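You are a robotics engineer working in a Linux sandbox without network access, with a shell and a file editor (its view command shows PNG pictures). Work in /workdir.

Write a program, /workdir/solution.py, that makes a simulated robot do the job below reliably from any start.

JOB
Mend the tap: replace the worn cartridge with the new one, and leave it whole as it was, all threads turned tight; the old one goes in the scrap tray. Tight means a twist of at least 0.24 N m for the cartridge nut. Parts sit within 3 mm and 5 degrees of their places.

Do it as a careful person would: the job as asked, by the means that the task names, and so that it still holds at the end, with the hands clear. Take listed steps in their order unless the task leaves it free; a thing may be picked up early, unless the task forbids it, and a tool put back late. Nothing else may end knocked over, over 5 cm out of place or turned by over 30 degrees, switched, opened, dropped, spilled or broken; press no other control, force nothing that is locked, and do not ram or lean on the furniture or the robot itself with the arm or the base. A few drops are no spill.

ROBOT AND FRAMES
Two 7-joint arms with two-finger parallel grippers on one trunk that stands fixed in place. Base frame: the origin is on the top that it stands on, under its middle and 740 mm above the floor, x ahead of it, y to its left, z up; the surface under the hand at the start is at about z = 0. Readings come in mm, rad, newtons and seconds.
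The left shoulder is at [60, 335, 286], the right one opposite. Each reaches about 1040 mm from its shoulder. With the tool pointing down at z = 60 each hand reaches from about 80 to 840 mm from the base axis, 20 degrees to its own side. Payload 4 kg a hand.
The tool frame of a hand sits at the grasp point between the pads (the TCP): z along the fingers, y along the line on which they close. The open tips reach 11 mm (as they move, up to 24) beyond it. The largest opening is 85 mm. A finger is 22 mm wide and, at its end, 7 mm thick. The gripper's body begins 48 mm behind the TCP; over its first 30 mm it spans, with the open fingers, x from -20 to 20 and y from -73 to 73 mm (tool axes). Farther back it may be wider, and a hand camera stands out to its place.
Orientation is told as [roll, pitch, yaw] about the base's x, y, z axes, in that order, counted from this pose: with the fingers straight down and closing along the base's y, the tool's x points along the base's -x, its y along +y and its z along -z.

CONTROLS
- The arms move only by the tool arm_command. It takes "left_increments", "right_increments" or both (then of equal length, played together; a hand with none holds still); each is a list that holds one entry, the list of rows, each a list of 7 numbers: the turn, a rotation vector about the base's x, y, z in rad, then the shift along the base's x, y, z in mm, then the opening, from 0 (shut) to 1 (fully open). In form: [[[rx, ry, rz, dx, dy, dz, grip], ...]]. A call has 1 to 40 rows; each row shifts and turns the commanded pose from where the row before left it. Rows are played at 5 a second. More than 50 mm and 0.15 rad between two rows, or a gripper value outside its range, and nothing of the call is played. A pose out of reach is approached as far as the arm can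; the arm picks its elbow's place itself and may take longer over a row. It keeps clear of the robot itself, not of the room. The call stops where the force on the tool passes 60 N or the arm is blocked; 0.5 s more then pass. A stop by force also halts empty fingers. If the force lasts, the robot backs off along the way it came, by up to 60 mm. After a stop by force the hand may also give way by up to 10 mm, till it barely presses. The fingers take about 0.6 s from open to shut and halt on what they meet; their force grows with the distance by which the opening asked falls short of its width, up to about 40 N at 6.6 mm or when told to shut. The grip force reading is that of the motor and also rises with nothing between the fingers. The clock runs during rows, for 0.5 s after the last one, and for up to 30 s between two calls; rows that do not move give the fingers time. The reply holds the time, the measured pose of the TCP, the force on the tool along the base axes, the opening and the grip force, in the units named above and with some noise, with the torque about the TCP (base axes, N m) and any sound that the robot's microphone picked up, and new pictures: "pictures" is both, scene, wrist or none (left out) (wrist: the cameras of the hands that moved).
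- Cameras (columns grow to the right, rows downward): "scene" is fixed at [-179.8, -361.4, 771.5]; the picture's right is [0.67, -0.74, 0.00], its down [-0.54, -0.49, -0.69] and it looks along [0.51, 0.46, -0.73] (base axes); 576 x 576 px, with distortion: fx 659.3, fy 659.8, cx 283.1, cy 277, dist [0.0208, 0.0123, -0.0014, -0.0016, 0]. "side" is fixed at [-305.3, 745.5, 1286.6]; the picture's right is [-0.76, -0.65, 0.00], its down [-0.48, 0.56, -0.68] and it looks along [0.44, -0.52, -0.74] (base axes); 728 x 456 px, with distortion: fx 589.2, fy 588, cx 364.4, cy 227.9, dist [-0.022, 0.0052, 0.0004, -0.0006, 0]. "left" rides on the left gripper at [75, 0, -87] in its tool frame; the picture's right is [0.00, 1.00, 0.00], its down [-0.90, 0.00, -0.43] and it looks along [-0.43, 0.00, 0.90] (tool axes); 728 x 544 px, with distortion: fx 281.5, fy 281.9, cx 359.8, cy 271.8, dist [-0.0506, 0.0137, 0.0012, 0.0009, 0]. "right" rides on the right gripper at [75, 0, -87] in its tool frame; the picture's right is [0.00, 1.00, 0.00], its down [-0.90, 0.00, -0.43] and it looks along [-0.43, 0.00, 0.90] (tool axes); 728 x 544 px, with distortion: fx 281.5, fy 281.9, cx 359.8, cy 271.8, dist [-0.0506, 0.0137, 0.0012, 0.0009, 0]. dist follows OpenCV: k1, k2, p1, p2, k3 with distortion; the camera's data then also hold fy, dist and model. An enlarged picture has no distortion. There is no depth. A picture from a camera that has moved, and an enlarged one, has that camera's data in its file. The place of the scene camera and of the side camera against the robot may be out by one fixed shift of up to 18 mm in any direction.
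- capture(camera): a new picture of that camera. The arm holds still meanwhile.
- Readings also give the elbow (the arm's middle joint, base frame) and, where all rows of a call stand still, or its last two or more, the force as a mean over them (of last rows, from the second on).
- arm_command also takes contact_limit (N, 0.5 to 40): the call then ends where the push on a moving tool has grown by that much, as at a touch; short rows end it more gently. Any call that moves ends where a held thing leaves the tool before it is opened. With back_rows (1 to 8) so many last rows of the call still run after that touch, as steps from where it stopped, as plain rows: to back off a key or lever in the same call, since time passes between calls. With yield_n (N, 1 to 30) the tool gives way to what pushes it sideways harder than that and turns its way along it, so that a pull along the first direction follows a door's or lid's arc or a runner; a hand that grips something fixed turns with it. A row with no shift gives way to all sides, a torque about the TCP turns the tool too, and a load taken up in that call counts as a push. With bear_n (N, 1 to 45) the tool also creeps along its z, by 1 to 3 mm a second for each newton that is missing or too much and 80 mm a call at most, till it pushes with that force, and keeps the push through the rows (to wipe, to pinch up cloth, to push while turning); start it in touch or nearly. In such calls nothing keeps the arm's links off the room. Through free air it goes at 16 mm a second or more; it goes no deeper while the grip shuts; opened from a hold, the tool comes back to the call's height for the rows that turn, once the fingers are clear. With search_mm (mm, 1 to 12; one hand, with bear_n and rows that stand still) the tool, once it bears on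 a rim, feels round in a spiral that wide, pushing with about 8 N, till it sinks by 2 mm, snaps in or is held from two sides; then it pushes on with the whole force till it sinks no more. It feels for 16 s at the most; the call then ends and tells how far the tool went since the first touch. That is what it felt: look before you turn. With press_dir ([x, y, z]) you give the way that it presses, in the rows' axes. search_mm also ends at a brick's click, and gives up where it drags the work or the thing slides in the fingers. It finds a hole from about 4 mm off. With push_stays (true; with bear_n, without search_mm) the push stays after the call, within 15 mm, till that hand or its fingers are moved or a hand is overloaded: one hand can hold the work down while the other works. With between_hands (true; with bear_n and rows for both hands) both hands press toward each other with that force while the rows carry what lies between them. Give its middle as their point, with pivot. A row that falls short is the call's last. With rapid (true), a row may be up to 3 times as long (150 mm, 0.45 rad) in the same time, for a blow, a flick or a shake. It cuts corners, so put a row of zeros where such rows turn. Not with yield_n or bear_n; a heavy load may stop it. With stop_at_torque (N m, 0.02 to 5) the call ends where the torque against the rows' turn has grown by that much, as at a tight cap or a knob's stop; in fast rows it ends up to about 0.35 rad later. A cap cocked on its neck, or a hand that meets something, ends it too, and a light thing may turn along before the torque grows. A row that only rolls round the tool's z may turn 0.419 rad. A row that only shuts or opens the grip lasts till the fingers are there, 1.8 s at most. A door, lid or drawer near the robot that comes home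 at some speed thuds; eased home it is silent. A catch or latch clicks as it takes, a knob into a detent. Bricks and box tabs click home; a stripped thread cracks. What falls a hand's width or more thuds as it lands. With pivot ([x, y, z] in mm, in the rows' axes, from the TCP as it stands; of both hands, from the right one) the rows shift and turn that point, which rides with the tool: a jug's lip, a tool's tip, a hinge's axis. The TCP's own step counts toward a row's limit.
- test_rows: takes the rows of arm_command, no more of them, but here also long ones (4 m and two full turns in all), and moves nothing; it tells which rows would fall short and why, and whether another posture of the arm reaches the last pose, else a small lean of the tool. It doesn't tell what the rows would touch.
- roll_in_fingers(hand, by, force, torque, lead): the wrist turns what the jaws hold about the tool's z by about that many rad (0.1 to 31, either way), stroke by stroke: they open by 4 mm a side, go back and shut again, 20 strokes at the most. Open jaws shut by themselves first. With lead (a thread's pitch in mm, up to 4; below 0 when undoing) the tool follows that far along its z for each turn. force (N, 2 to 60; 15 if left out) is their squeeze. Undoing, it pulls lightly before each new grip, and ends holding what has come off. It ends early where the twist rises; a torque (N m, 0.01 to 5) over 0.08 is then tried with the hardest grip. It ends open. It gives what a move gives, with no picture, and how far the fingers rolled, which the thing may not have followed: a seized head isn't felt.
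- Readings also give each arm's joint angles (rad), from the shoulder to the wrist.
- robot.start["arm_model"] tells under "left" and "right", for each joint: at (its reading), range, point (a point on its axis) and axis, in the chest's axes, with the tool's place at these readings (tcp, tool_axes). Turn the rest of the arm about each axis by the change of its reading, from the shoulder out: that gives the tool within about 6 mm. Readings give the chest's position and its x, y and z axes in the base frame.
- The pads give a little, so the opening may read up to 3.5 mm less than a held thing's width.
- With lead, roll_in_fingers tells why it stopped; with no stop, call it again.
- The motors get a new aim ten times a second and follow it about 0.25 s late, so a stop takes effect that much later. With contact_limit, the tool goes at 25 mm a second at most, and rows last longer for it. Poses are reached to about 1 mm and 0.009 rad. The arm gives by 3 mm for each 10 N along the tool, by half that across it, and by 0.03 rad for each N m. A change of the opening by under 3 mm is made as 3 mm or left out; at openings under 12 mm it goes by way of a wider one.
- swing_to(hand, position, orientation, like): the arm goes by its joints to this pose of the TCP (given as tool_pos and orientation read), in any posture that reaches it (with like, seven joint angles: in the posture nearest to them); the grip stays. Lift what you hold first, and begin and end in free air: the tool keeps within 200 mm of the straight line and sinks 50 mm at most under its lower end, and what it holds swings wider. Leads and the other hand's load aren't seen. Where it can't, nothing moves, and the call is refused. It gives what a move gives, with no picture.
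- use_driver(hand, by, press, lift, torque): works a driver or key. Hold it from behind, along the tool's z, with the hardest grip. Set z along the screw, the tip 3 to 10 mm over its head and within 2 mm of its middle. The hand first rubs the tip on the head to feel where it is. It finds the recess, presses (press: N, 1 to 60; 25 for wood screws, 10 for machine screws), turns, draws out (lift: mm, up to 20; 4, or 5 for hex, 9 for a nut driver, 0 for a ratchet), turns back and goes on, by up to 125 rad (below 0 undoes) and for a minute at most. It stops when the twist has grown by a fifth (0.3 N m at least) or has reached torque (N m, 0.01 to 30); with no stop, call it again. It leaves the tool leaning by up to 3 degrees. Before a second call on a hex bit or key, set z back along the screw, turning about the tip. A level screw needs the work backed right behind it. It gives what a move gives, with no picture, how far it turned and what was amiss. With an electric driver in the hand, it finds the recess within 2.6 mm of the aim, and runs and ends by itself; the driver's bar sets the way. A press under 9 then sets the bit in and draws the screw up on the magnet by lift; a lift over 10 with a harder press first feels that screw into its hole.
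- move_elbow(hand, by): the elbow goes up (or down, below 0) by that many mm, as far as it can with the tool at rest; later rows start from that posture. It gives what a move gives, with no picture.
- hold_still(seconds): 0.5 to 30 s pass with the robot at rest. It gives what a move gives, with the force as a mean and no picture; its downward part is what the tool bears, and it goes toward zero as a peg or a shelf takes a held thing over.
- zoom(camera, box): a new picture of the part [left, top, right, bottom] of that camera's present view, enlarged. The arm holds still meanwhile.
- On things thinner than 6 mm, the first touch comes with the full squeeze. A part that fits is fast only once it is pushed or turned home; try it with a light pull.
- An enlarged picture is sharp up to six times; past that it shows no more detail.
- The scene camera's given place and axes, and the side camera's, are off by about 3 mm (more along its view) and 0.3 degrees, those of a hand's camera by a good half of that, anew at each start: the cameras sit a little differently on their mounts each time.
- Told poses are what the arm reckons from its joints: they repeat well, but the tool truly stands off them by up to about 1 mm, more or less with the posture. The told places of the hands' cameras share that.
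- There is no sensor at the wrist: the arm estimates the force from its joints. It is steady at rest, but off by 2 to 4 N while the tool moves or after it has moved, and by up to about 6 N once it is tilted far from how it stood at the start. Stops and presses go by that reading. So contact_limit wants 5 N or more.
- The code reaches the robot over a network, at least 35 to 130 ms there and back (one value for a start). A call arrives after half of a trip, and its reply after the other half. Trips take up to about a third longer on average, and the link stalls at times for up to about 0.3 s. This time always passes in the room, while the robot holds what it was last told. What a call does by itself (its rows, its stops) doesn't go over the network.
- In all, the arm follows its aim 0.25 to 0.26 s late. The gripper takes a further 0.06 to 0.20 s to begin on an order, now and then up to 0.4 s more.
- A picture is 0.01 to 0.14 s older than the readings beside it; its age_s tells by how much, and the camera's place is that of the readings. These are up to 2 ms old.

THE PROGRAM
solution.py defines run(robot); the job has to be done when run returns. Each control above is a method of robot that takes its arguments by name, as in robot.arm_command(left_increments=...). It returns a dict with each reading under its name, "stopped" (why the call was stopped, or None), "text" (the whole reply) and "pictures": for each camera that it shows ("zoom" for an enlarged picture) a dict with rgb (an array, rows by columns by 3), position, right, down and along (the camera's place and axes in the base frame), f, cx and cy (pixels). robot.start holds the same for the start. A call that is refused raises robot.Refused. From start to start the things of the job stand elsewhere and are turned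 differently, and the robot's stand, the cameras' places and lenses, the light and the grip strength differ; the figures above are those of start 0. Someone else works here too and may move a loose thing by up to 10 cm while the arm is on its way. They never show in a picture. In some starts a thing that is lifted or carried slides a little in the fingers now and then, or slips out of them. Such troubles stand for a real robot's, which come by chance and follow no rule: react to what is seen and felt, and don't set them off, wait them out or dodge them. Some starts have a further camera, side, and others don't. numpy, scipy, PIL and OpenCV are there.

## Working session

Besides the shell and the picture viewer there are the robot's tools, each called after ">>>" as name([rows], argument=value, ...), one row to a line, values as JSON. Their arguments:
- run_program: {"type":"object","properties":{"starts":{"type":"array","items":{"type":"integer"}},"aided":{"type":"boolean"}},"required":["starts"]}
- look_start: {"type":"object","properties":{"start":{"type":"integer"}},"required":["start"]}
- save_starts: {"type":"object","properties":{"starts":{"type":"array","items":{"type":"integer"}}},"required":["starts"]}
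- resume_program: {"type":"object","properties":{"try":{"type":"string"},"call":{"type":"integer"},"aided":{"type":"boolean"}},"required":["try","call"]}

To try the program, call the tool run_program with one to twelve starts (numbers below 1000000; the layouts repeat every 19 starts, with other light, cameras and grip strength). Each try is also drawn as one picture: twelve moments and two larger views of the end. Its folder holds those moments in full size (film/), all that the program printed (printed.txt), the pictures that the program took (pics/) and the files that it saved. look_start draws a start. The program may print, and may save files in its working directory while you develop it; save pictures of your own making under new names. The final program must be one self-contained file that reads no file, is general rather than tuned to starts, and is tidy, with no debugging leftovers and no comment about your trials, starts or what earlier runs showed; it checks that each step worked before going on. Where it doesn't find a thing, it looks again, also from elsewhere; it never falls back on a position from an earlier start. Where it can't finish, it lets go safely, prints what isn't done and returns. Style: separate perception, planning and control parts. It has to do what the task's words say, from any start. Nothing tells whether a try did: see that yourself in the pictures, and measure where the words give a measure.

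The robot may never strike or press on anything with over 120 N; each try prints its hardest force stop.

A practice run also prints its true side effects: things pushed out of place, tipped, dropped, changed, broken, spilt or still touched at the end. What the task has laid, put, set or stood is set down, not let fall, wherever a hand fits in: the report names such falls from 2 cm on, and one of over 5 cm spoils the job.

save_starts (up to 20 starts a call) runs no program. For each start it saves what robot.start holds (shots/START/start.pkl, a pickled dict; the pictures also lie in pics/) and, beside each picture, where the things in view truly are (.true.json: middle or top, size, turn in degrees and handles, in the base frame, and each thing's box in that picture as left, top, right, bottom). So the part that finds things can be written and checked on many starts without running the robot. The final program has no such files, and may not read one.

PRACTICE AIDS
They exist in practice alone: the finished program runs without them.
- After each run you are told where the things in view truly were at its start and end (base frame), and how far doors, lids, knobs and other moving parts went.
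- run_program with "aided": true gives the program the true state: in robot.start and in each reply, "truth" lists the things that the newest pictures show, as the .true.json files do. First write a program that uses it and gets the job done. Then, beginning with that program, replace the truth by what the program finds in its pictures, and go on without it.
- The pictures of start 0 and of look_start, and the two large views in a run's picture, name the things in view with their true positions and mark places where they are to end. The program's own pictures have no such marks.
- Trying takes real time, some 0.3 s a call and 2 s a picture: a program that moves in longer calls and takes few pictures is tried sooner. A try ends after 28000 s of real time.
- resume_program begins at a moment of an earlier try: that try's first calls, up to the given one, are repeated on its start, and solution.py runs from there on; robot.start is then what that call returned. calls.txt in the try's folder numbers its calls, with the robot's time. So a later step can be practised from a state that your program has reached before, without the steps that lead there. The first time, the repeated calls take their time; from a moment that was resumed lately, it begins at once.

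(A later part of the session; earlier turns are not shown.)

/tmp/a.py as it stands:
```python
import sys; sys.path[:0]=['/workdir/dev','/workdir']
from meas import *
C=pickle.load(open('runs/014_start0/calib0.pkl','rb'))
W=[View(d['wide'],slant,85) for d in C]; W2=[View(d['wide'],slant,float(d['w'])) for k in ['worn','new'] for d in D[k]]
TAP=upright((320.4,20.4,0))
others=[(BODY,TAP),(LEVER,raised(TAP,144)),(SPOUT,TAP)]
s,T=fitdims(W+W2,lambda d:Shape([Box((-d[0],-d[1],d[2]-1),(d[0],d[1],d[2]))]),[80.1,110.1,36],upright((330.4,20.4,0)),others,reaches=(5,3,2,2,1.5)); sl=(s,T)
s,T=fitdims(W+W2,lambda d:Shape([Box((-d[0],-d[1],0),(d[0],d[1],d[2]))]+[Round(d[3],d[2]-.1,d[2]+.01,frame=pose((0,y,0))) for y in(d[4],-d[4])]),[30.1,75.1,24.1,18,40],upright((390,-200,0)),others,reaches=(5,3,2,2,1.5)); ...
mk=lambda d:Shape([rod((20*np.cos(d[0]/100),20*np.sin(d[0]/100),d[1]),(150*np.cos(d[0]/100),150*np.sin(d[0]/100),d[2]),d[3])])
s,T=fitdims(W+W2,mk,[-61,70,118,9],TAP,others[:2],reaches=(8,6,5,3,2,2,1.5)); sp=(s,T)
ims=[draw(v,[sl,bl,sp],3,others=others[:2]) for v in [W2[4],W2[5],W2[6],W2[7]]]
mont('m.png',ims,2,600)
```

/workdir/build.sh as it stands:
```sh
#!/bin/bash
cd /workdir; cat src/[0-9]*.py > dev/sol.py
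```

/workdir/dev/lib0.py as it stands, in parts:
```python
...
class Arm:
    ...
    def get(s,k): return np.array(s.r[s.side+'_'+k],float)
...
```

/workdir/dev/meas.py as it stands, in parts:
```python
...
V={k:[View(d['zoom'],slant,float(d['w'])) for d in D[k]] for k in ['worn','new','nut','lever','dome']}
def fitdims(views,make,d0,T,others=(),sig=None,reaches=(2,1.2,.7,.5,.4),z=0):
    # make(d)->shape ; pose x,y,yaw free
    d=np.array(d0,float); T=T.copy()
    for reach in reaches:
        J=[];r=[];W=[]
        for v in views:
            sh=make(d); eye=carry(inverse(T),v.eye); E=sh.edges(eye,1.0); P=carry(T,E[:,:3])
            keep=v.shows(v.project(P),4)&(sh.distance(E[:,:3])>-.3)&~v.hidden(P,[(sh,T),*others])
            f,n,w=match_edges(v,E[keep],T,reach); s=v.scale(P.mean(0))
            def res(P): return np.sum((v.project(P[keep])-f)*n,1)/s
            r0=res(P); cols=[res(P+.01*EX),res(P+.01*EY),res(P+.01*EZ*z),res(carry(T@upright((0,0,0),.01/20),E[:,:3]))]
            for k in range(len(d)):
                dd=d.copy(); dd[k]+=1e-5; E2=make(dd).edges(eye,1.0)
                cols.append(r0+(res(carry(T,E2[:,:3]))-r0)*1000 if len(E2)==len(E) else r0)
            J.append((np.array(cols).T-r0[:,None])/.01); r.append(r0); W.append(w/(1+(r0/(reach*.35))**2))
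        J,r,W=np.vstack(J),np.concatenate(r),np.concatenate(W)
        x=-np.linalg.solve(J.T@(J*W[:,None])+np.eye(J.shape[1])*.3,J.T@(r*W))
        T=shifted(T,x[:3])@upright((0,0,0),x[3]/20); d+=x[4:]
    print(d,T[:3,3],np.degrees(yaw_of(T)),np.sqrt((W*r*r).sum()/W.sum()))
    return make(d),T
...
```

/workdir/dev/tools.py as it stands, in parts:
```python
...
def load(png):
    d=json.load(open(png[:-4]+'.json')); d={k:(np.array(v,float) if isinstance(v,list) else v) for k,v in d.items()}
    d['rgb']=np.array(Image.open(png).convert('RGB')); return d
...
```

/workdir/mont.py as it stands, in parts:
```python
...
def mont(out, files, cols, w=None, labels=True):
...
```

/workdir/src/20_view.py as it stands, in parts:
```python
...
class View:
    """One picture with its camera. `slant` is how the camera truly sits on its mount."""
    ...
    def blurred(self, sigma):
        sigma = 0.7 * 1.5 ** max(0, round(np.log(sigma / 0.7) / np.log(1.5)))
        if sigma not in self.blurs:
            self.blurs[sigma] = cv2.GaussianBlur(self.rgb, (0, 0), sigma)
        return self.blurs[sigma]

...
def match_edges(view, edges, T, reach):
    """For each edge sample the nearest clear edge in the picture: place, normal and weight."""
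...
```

View /workdir/m.png

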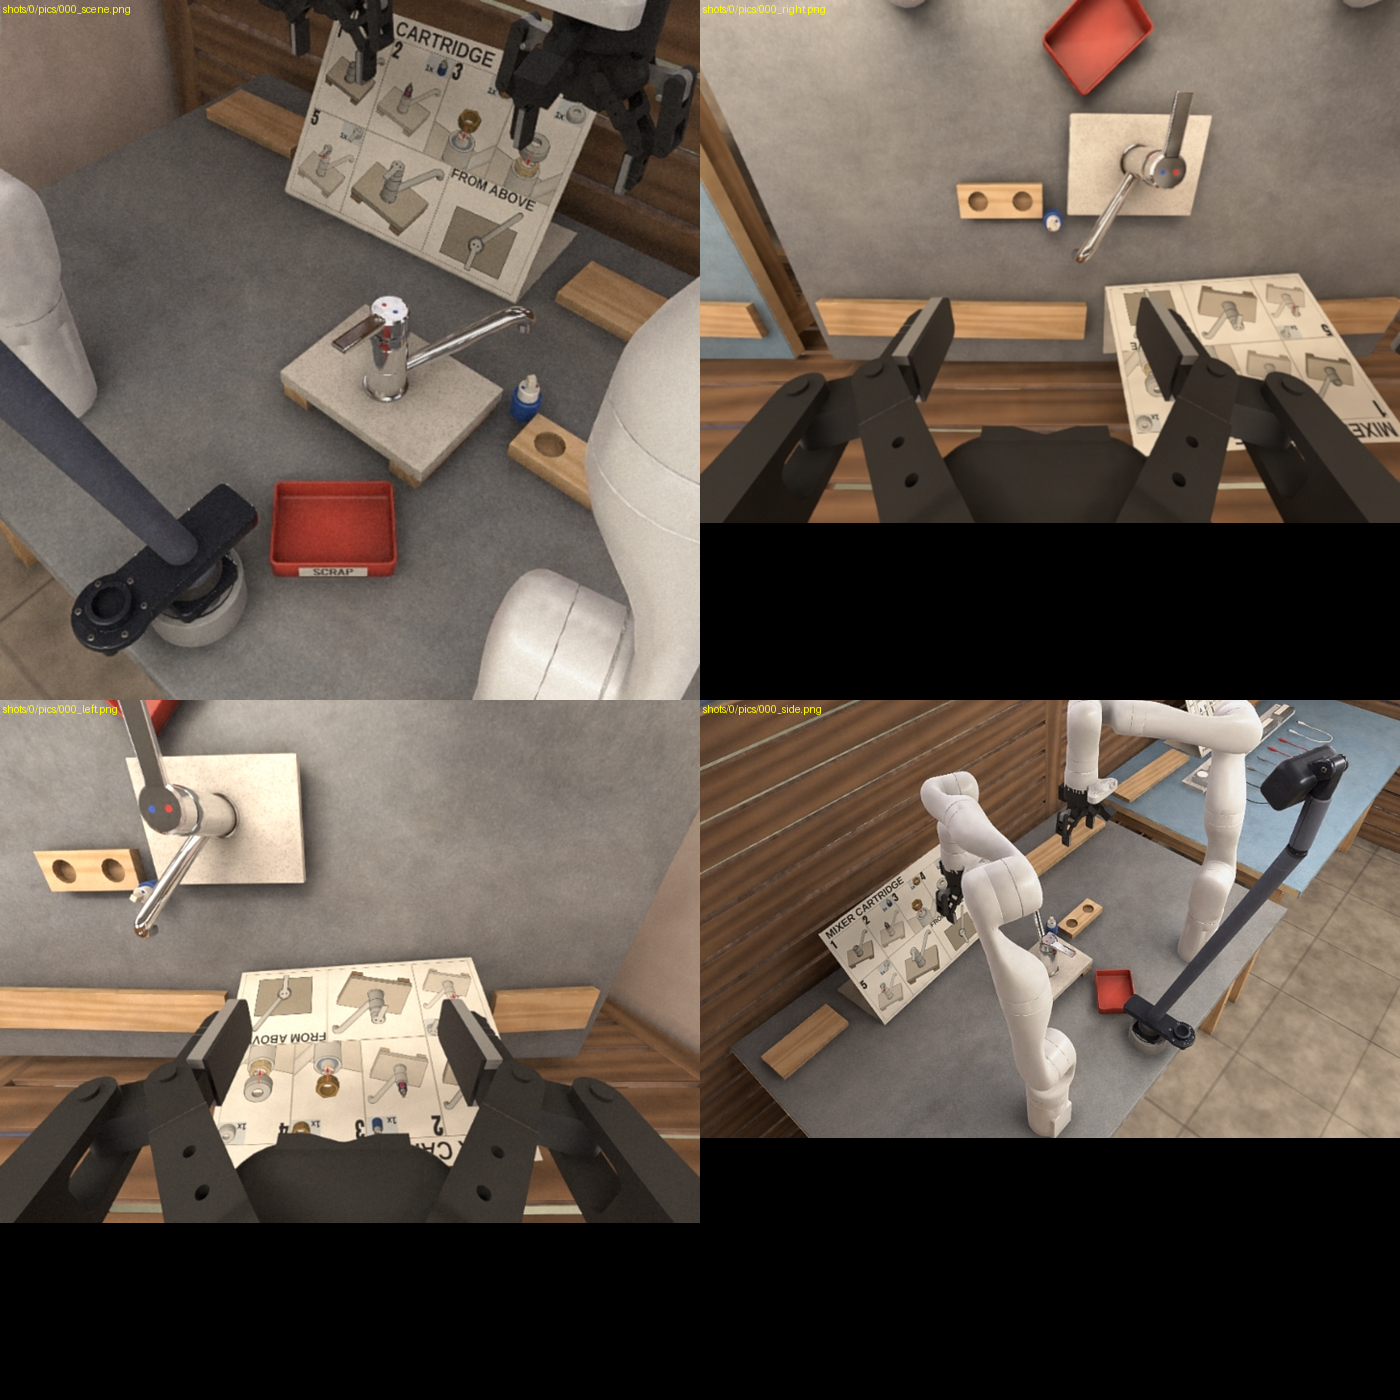

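```bash
cd /workdir && python3 - <<'E'
import re
s=open('dev/meas.py').read()
s=s.replace("            f,n,w=match_edges(v,E[keep],T,reach)","            if keep.sum()<3: continue\n            f,n,w=match_edges(v,E[keep],T,reach)")
open('dev/meas.py','w').write(s)
E
./build.sh && rm -f m.png && time python3 /tmp/a.py
```

```text
[ 80.41 110.33  38.23] [330.51  20.63   0.  ] -0.01586437622226239 0.3651648606746917
[30.62 79.39 20.63 17.06 42.89] [ 390.45 -206.26    0.  ] -0.13002094474938228 0.461033994285212
[-60.72  67.05 124.17   8.42] [319.68  22.17   0.  ] -0.13364645433377975 0.47176608922366536
real	0m8.127s
user	0m7.488s
sys	0m0.721s
```

View /workdir/m.png

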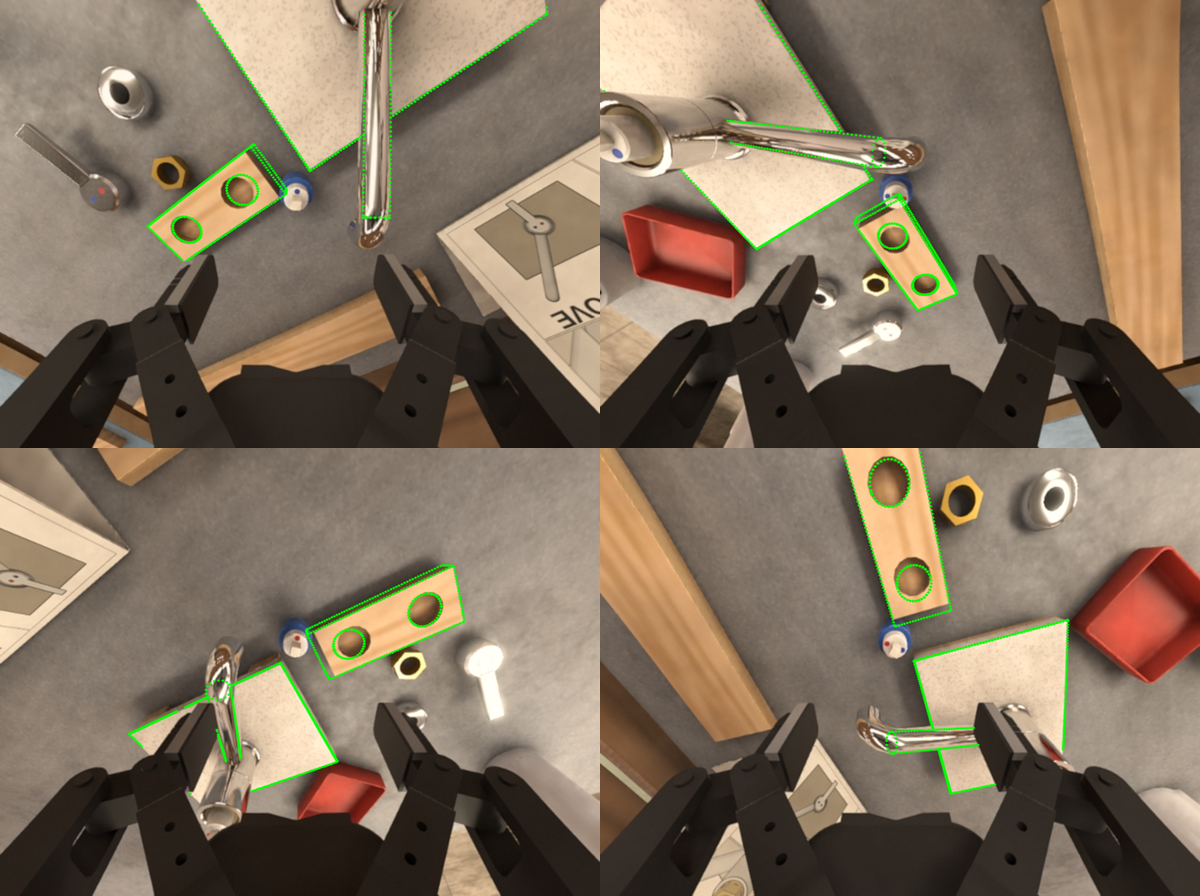

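```bash
cd /workdir && cat > dev/truth.py <<'E'
import json,glob,numpy as np
def truth(s):
    out={}
    for f in glob.glob(f'/workdir/shots/{s}/pics/*.true.json'):
        for t in json.load(open(f))['things']: out[t['name']]=t
    return out
if __name__=='__main__':
  for s in range(19):
    t=truth(s); d=t.get('dome cover',t.get('tap lever')); n=t.get('new cartridge'); k=t.get('scrap'); l=t.get('leaflet')
    print(s,'tap',d['centre'][:2],d['yaw']+90,'new',n and (n['centre'],n['yaw'],n['tilt']),'tray',k and (k['top'][:2],k['yaw']),'leaf',l and (l['centre'][:2],l['yaw']), 'side' if glob.glob(f'/workdir/shots/{s}/pics/*side.png') else '')
E
python3 dev/truth.py; python3 - <<'E'
import pickle
d=pickle.load(open('/workdir/shots/0/start.pkl','rb'))
print(d.keys()); print({k:(v if k!='rgb' else v.shape) for k,v in d['pictures']['right'].items()})
print(d['arm_model']['right'])
D=pickle.load(open('/workdir/runs/015_start0/parts0.pkl','rb')); print(D['nut'][0]['zoom']['rgb'].shape, D['nut'][0]['zoom']['f'],D['lever'][0]['zoom']['rgb'].shape, D['lever'][0]['zoom']['f'], D['nut'][0]['zoom'].keys())
E
```

```text
0 tap [320.0, 20.0] 0.0 new ([424.0, -115.0, 34.0], 140.0, 0) tray ([146.0, -55.0], -48.0) leaf ([658.0, 216.0], -86.0) side
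1 tap [320.0, 120.0] 0.0 new ([299.0, -90.0, 34.0], -72.0, 0) tray ([179.0, 18.0], -92.0) leaf None side
2 tap [320.0, 120.0] 0.0 new ([555.0, -47.0, 34.0], 108.0, 0) tray ([188.0, -75.0], -111.0) leaf ([650.0, 306.0], -85.0) side
3 tap [354.0, -184.0] 45.0 new ([441.0, -275.0, 34.0], 19.0, 29) tray ([264.0, -486.0], -63.0) leaf ([390.0, 123.0], -31.0) side
4 tap [270.0, -30.0] 0.0 new ([499.0, -266.0, 34.0], 74.0, 0) tray ([53.0, -142.0], -105.0) leaf ([582.0, 164.0], -79.0) side
5 tap [320.0, 20.0] 0.0 new ([339.0, -117.0, 34.0], 54.0, 0) tray ([149.0, -21.0], -72.0) leaf ([575.0, 222.0], -98.0) side
6 tap [320.0, 120.0] 0.0 new ([272.0, -8.0, 34.0], -170.0, 0) tray ([194.0, -139.0], -63.0) leaf ([563.0, 340.0], -83.0) side
7 tap [320.0, 120.0] 0.0 new ([526.0, -124.0, 34.0], 44.0, 0) tray ([163.0, -150.0], -78.0) leaf None side
8 tap [240.0, 71.0] -45.0 new ([250.0, -147.0, 17.0], -138.0, 90) tray ([84.0, 164.0], -114.0) leaf ([623.0, -31.0], -141.0) side
9 tap [320.0, -80.0] 0.0 new ([217.0, -106.0, 34.0], -130.0, 0) tray ([69.0, -157.0], -101.0) leaf ([632.0, 102.0], -99.0) side
10 tap [320.0, 220.0] 0.0 new ([347.0, 77.0, 34.0], -86.0, 0) tray ([44.0, 169.0], -79.0) leaf ([606.0, 405.0], -100.0) side
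11 tap [270.0, 70.0] 0.0 new ([290.0, -115.0, 34.0], -21.0, 0) tray ([39.0, -166.0], -113.0) leaf ([514.0, 272.0], -80.0) side
12 tap [270.0, 270.0] 0.0 new ([262.0, 59.0, 34.0], 15.0, 0) tray ([2.0, 151.0], -55.0) leaf ([557.0, 454.0], -105.0) side
13 tap [320.0, 120.0] 0.0 new ([448.0, -128.0, 34.0], 133.0, 0) tray ([171.0, -95.0], -68.0) leaf ([578.0, 324.0], -81.0) side
14 tap [354.0, -184.0] 45.0 new ([465.0, -266.0, 34.0], 57.0, 0) tray ([241.0, -477.0], -41.0) leaf ([413.0, 130.0], -49.0) side
15 tap [320.0, 120.0] 0.0 new ([230.0, -42.0, 34.0], 134.0, 0) tray ([112.0, -113.0], -75.0) leaf ([581.0, 312.0], -93.0) side
16 tap [320.0, 20.0] 0.0 new ([318.0, -118.0, 34.0], 51.0, 0) tray ([89.0, -145.0], -90.0) leaf ([615.0, 228.0], -101.0) side
17 tap [320.0, -80.0] 0.0 new ([441.0, -120.0, 34.0], -93.0, 0) tray ([181.0, -165.0], -88.0) leaf ([616.0, 118.0], -84.0) side
18 tap [354.0, -184.0] 45.0 new ([327.0, -347.0, 34.0], 169.0, 0) tray ([238.0, -447.0], -6.0) leaf ([382.0, 136.0], -35.0) side
dict_keys(['stopped', 'text', 't', 'left_tool_pos', 'left_orientation', 'left_wrist_force', 'left_moment', 'left_gripper_width', 'left_gripper_force', 'left_joint angles', 'left_elbow', 'right_tool_pos', 'right_orientation', 'right_wrist_force', 'right_moment', 'right_gripper_width', 'right_gripper_force', 'right_joint angles', 'right_elbow', 'chest position', 'chest axes', 'pictures', 'arm_model'])
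{'position': array([ 278.3, -129.5,  502. ]), 'right': array([4.0e-04, 1.0e+00, 1.4e-03]), 'down': array([ 9.025e-01, -9.000e-04,  4.307e-01]), 'along': array([ 0.4307,  0.0012, -0.9025]), 'f': 281.5, 'cx': 359.8, 'cy': 271.8, 'fy': 281.9, 'dist': array([-0.0506,  0.0137,  0.0012,  0.0009,  0.    ]), 'model': 'radial', 'age_s': 0.037, 'rgb': (544, 728, 3)}
{'at': [0.2145, 0.1213, -0.44436, 1.39906, 0.05184, 1.63171, 2.48832], 'range': [[-3.05433, 3.05433], [-2.19911, 2.19911], [-3.05433, 3.05433], [0.03491, 2.53073], [-3.05433, 3.05433], [-2.04204, 2.04204], [-3.05433, 3.05433]], 'point': [[60.0, -330.0, -128.3], [61.1, -335.3, 0.0], [87.4, -336.1, 208.9], [108.4, -325.6, 418.0], [269.8, -194.2, 431.3], [353.6, -129.9, 437.8], [353.6, -129.6, 270.4]], 'axis': [[0.0, 0.0, 1.0], [-0.2128, 0.9771, 0.0], [-0.1182, -0.0258, -0.9927], [-0.6091, 0.7914, 0.052], [-0.7929, -0.6062, -0.062], [-0.6074, 0.7944, 0.0004], [-0.0006, -0.0009, 1.0]], 'slides': [False, False, False, False, False, False, False], 'tcp': [353.7, -129.4, 128.3], 'tool_axes': [[-1.0, 0.0006, -0.0006], [0.0006, 1.0, 0.0009], [0.0006, 0.0009, -1.0]]}
(543, 728, 3) 1686.4 (543, 728, 3) 793.4 dict_keys(['position', 'right', 'down', 'along', 'f', 'cx', 'cy', 'age_s', 'rgb'])
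```

```bash
cd /workdir && cat > /tmp/t.py <<'E'
import sys; sys.path[:0]=['/workdir/dev','/workdir']
from tools import *; from mont import mont
ims=[]
for s in [1,3,5,8,11,12,14,16,17]:
    for c in ['right','left']:
        ims.append(f'shots/{s}/pics/000_{c}.png')
mont('m.png',ims,6,330)
E
python3 /tmp/t.py
```

```text
(no output)
```

View /workdir/m.png

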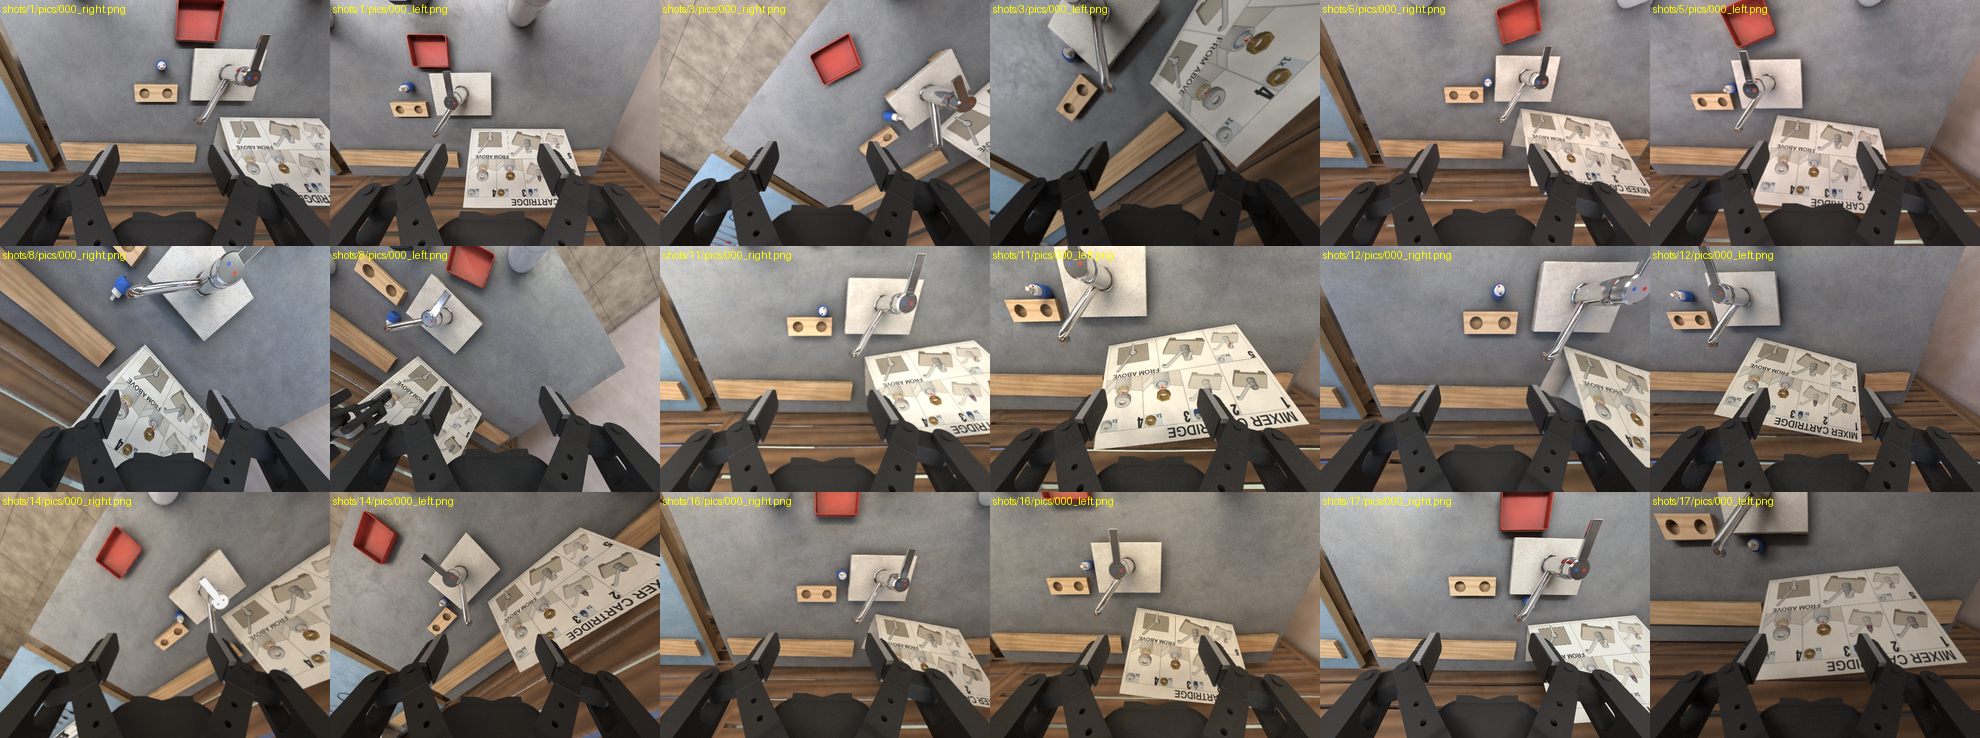

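```bash
cd /workdir && cat > /tmp/t.py <<'E'
import sys; sys.path[:0]=['/workdir/dev','/workdir']
from tools import *; from mont import mont; from sol import *; from truth import truth
def bare(view):
    logs=np.log(view.blurred(1.5)+12)
    gx,gy=[cv2.Sobel(logs,-1,*o,scale=1/8) for o in((1,0),(0,1))]
    g=np.sqrt((gx**2+gy**2).max(-1))
    calm=cv2.erode((g<0.022).astype(np.uint8),np.ones((5,5),np.uint8))
    n,lab,st,_=cv2.connectedComponentsWithStats(calm,connectivity=4)
    lum=logs.mean(-1); ch=logs-lum[...,None]
    best=[]
    for i in range(1,n):
        if st[i,4]>400:
            m=lab==i; best.append((st[i,4],i,np.median(lum[m]),np.median(ch[m],0)))
    ok=[b for b in best if b[2]>np.log(55) and np.abs(b[3]).max()<0.2]
    ref=max(ok,key=lambda b:b[0])
    keep=[b[1] for b in best if abs(b[2]-ref[2])<0.25 and np.abs(b[3]-ref[3]).max()<0.04 and b[0]>2500]
    m=np.isin(lab,keep)&(np.abs(ch-ref[3]).max(-1)<0.09)
    m=cv2.morphologyEx(m.astype(np.uint8),cv2.MORPH_OPEN,np.ones((5,5),np.uint8))
    return cv2.dilate(m,np.ones((5,5),np.uint8))>0,g
ims=[]
for s in [1,3,5,8,11,12,14,16,17]:
    for c in ['right','left']:
        v=View(load(f'shots/{s}/pics/000_{c}.png'),None,85)
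        m,g=bare(v); im=v.rgb.copy(); im[m]=im[m]*[0.5,1.2,0.5]; ims.append(np.clip(im,0,255).astype(np.uint8))
        print(s,c,np.percentile(g[m],[50,90]).round(4).tolist(),end='; ')
mont('m.png',ims,6,330)
E
python3 /tmp/t.py
```

```text
1 right [0.0053, 0.0109]; 1 left [0.005, 0.0107]; 3 right [0.0049, 0.0097]; 3 left [0.0056, 0.0116]; 5 right [0.0054, 0.0112]; 5 left [0.0056, 0.0116]; 8 right [0.0059, 0.012]; 8 left [0.0064, 0.013]; 11 right [0.005, 0.0109]; 11 left [0.0066, 0.0124]; 12 right [0.0055, 0.011]; 12 left [0.0063, 0.0119]; 14 right [0.0054, 0.0114]; 14 left [0.0058, 0.0121]; 16 right [0.0058, 0.0113]; 16 left [0.006, 0.0116]; 17 right [0.0049, 0.0098]; 17 left [0.0059, 0.0112]; 
```

View /workdir/m.png

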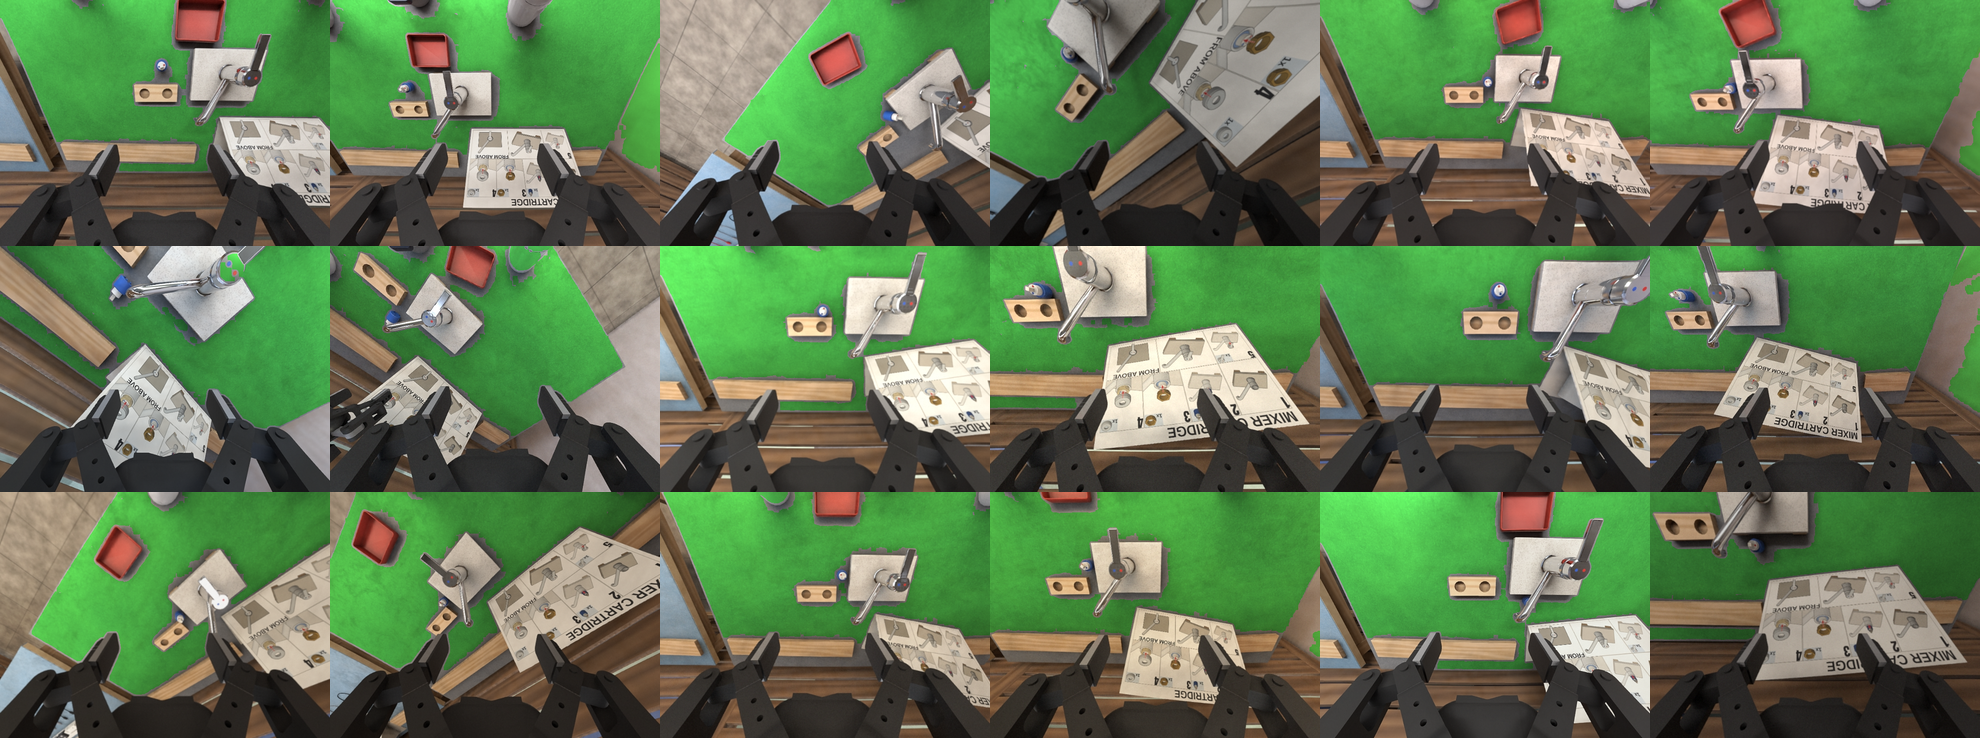

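```bash
cd /workdir && cat runs/*/printed.txt | grep -o "stop .*" | sed 's/[0-9.]\+/N/g' | sort | uniq -c | sort -rn | head -20; cat runs/*/printed.txt | grep "^      \[" | sed 's/[0-9.]\+/N/g' | cut -c1-260 | sort | uniq -c | sort -rn | head -14; python3 - <<'E'
import pickle,numpy as np
for s in range(19):
    d=pickle.load(open(f'/workdir/shots/{s}/start.pkl','rb'))
    print(s,np.round(d['left_tool_pos']),np.round(d['left_orientation'],1),np.round(d['right_tool_pos']),np.round(d['right_orientation'],1))
E
```

```text
    113 stop None
     64 stop 
      8 stop stopped in row N (right hand): the force on the tool changed by as much as was asked; the commanded pose now lies on the row's line, as far along as the tool got
      1 stop the twist at the wrist rose to the torque asked for
      1 stop the jaws are shut, and hold nothing
      1 stop stopped in row N (right hand): the force on the tool passed its limit at N N (the readings are from after the stop); the commanded pose is now the measured one
      1 stop stopped in row N (right hand): the force on the tool changed by as much as was asked; the commanded pose now 
      1 stop it has come off its thread and is still held
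     13       ["right joints allow a turn about the tool's z of: [N, -N]"]
      7       ['fingers rolled: -N', 'strokes: N']
      7       ["stopped in row N (right hand): the force on the tool changed by as much as was asked; the commanded pose now lies on the row's line, as far along as the tool got"]
      6       ['right hand out of reach, approached as far as the arm can: row N (row N: joint N, N at its end (N is at the shoulder); short by N mm and N rad)']
      3       ['stops so far: N, the hardest at N N']
      2       ['heard: pop']
      2       ['fingers rolled: N', 'strokes: N']
      1       ['stops so far: N, the hardest at N N', 'stopped in row N (right hand): the force on the tool passed its limit at N N (the readings are from after the stop); the commanded pose is now the measured one']
      1       ['stops so far: N, the hardest at N N', 'fingers rolled: N', 'strokes: N', 'stopped: the jaws are shut, and hold nothing']
      1       ['stops so far: N, the hardest at N N', "stopped in row N (right hand): the force on the tool changed by as much as was asked; the commanded pose now lies on the row's line, as far along as the tool got"]
      1       ['heard: snap']
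      1       ['fingers rolled: -N', 'strokes: N', 'stopped: it has come off its thread and is still held']
      1       ["right joints allow a turn about the tool's z of: [N, -N]", 'heard: pop']
      1       ["left joints allow a turn about the tool's z of: [N, -N]"]
0 [418. 192. 360.] [-0. -0.  0.] [ 354. -129.  414.] [0. 0. 0.]
1 [293. 236. 427.] [-0.  0.  0.] [366. -85. 385.] [0. 0. 0.]
2 [431. 331. 394.] [0. 0. 0.] [368. -79. 375.] [0. 0. 0.]
3 [540. -58. 310.] [0. 0. 0.] [ 343. -525.  360.] [0. 0. 0.]
4 [540.  60. 352.] [0. 0. 0.] [ 364. -281.  386.] [0. 0. 0.]
5 [336. 169. 385.] [0. 0. 0.] [ 351. -136.  433.] [0. 0. 0.]
6 [311. 211. 407.] [-0. -0. -0.] [365. -90. 386.] [-0.  0.  0.]
7 [336. 170. 392.] [ 0. -0.  0.] [ 432. -159.  363.] [0. 0. 0.]
8 [292. 238. 428.] [-0. -0.  0.] [375. -31. 310.] [0. 0. 0.]
9 [460.  18. 368.] [-0.  0.  0.] [ 368. -400.  430.] [0. 0. 0.]
10 [379. 538. 398.] [0. 0. 0.] [376.   2. 338.] [ 0.  0. -0.]
11 [415. 197. 342.] [ 0.  0. -0.] [ 358. -116.  389.] [0. 0. 0.]
12 [380. 498. 421.] [0. 0. 0.] [376.  21. 311.] [ 0. -0.  0.]
13 [318. 200. 403.] [0. 0. 0.] [ 360. -110.  391.] [0. 0. 0.]
14 [370. -71. 424.] [0. 0. 0.] [ 318. -331.  386.] [0. 0. 0.]
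15 [460. 290. 347.] [ 0. -0.  0.] [453. -81. 372.] [-0. -0.  0.]
16 [362. 104. 396.] [-0.  0.  0.] [ 327. -186.  406.] [ 0. -0.  0.]
17 [541.  42. 347.] [ 0.  0. -0.] [ 369. -274.  344.] [ 0.  0. -0.]
18 [369. -72. 425.] [0. 0. 0.] [ 353. -468.  366.] [ 0. -0. -0.]
```

```bash
cd /workdir && cat > /tmp/t.py <<'E'
import sys; sys.path[:0]=['/workdir/dev','/workdir']
from meas import *
mont('m.png',[v.rgb.astype(np.uint8) for v in V['dome'][:3]+V['lever'][:3]+V['nut'][:1]+V['new'][:1]+V['worn'][:1]],3,500)
E
python3 /tmp/t.py
```

```text
(no output)
```

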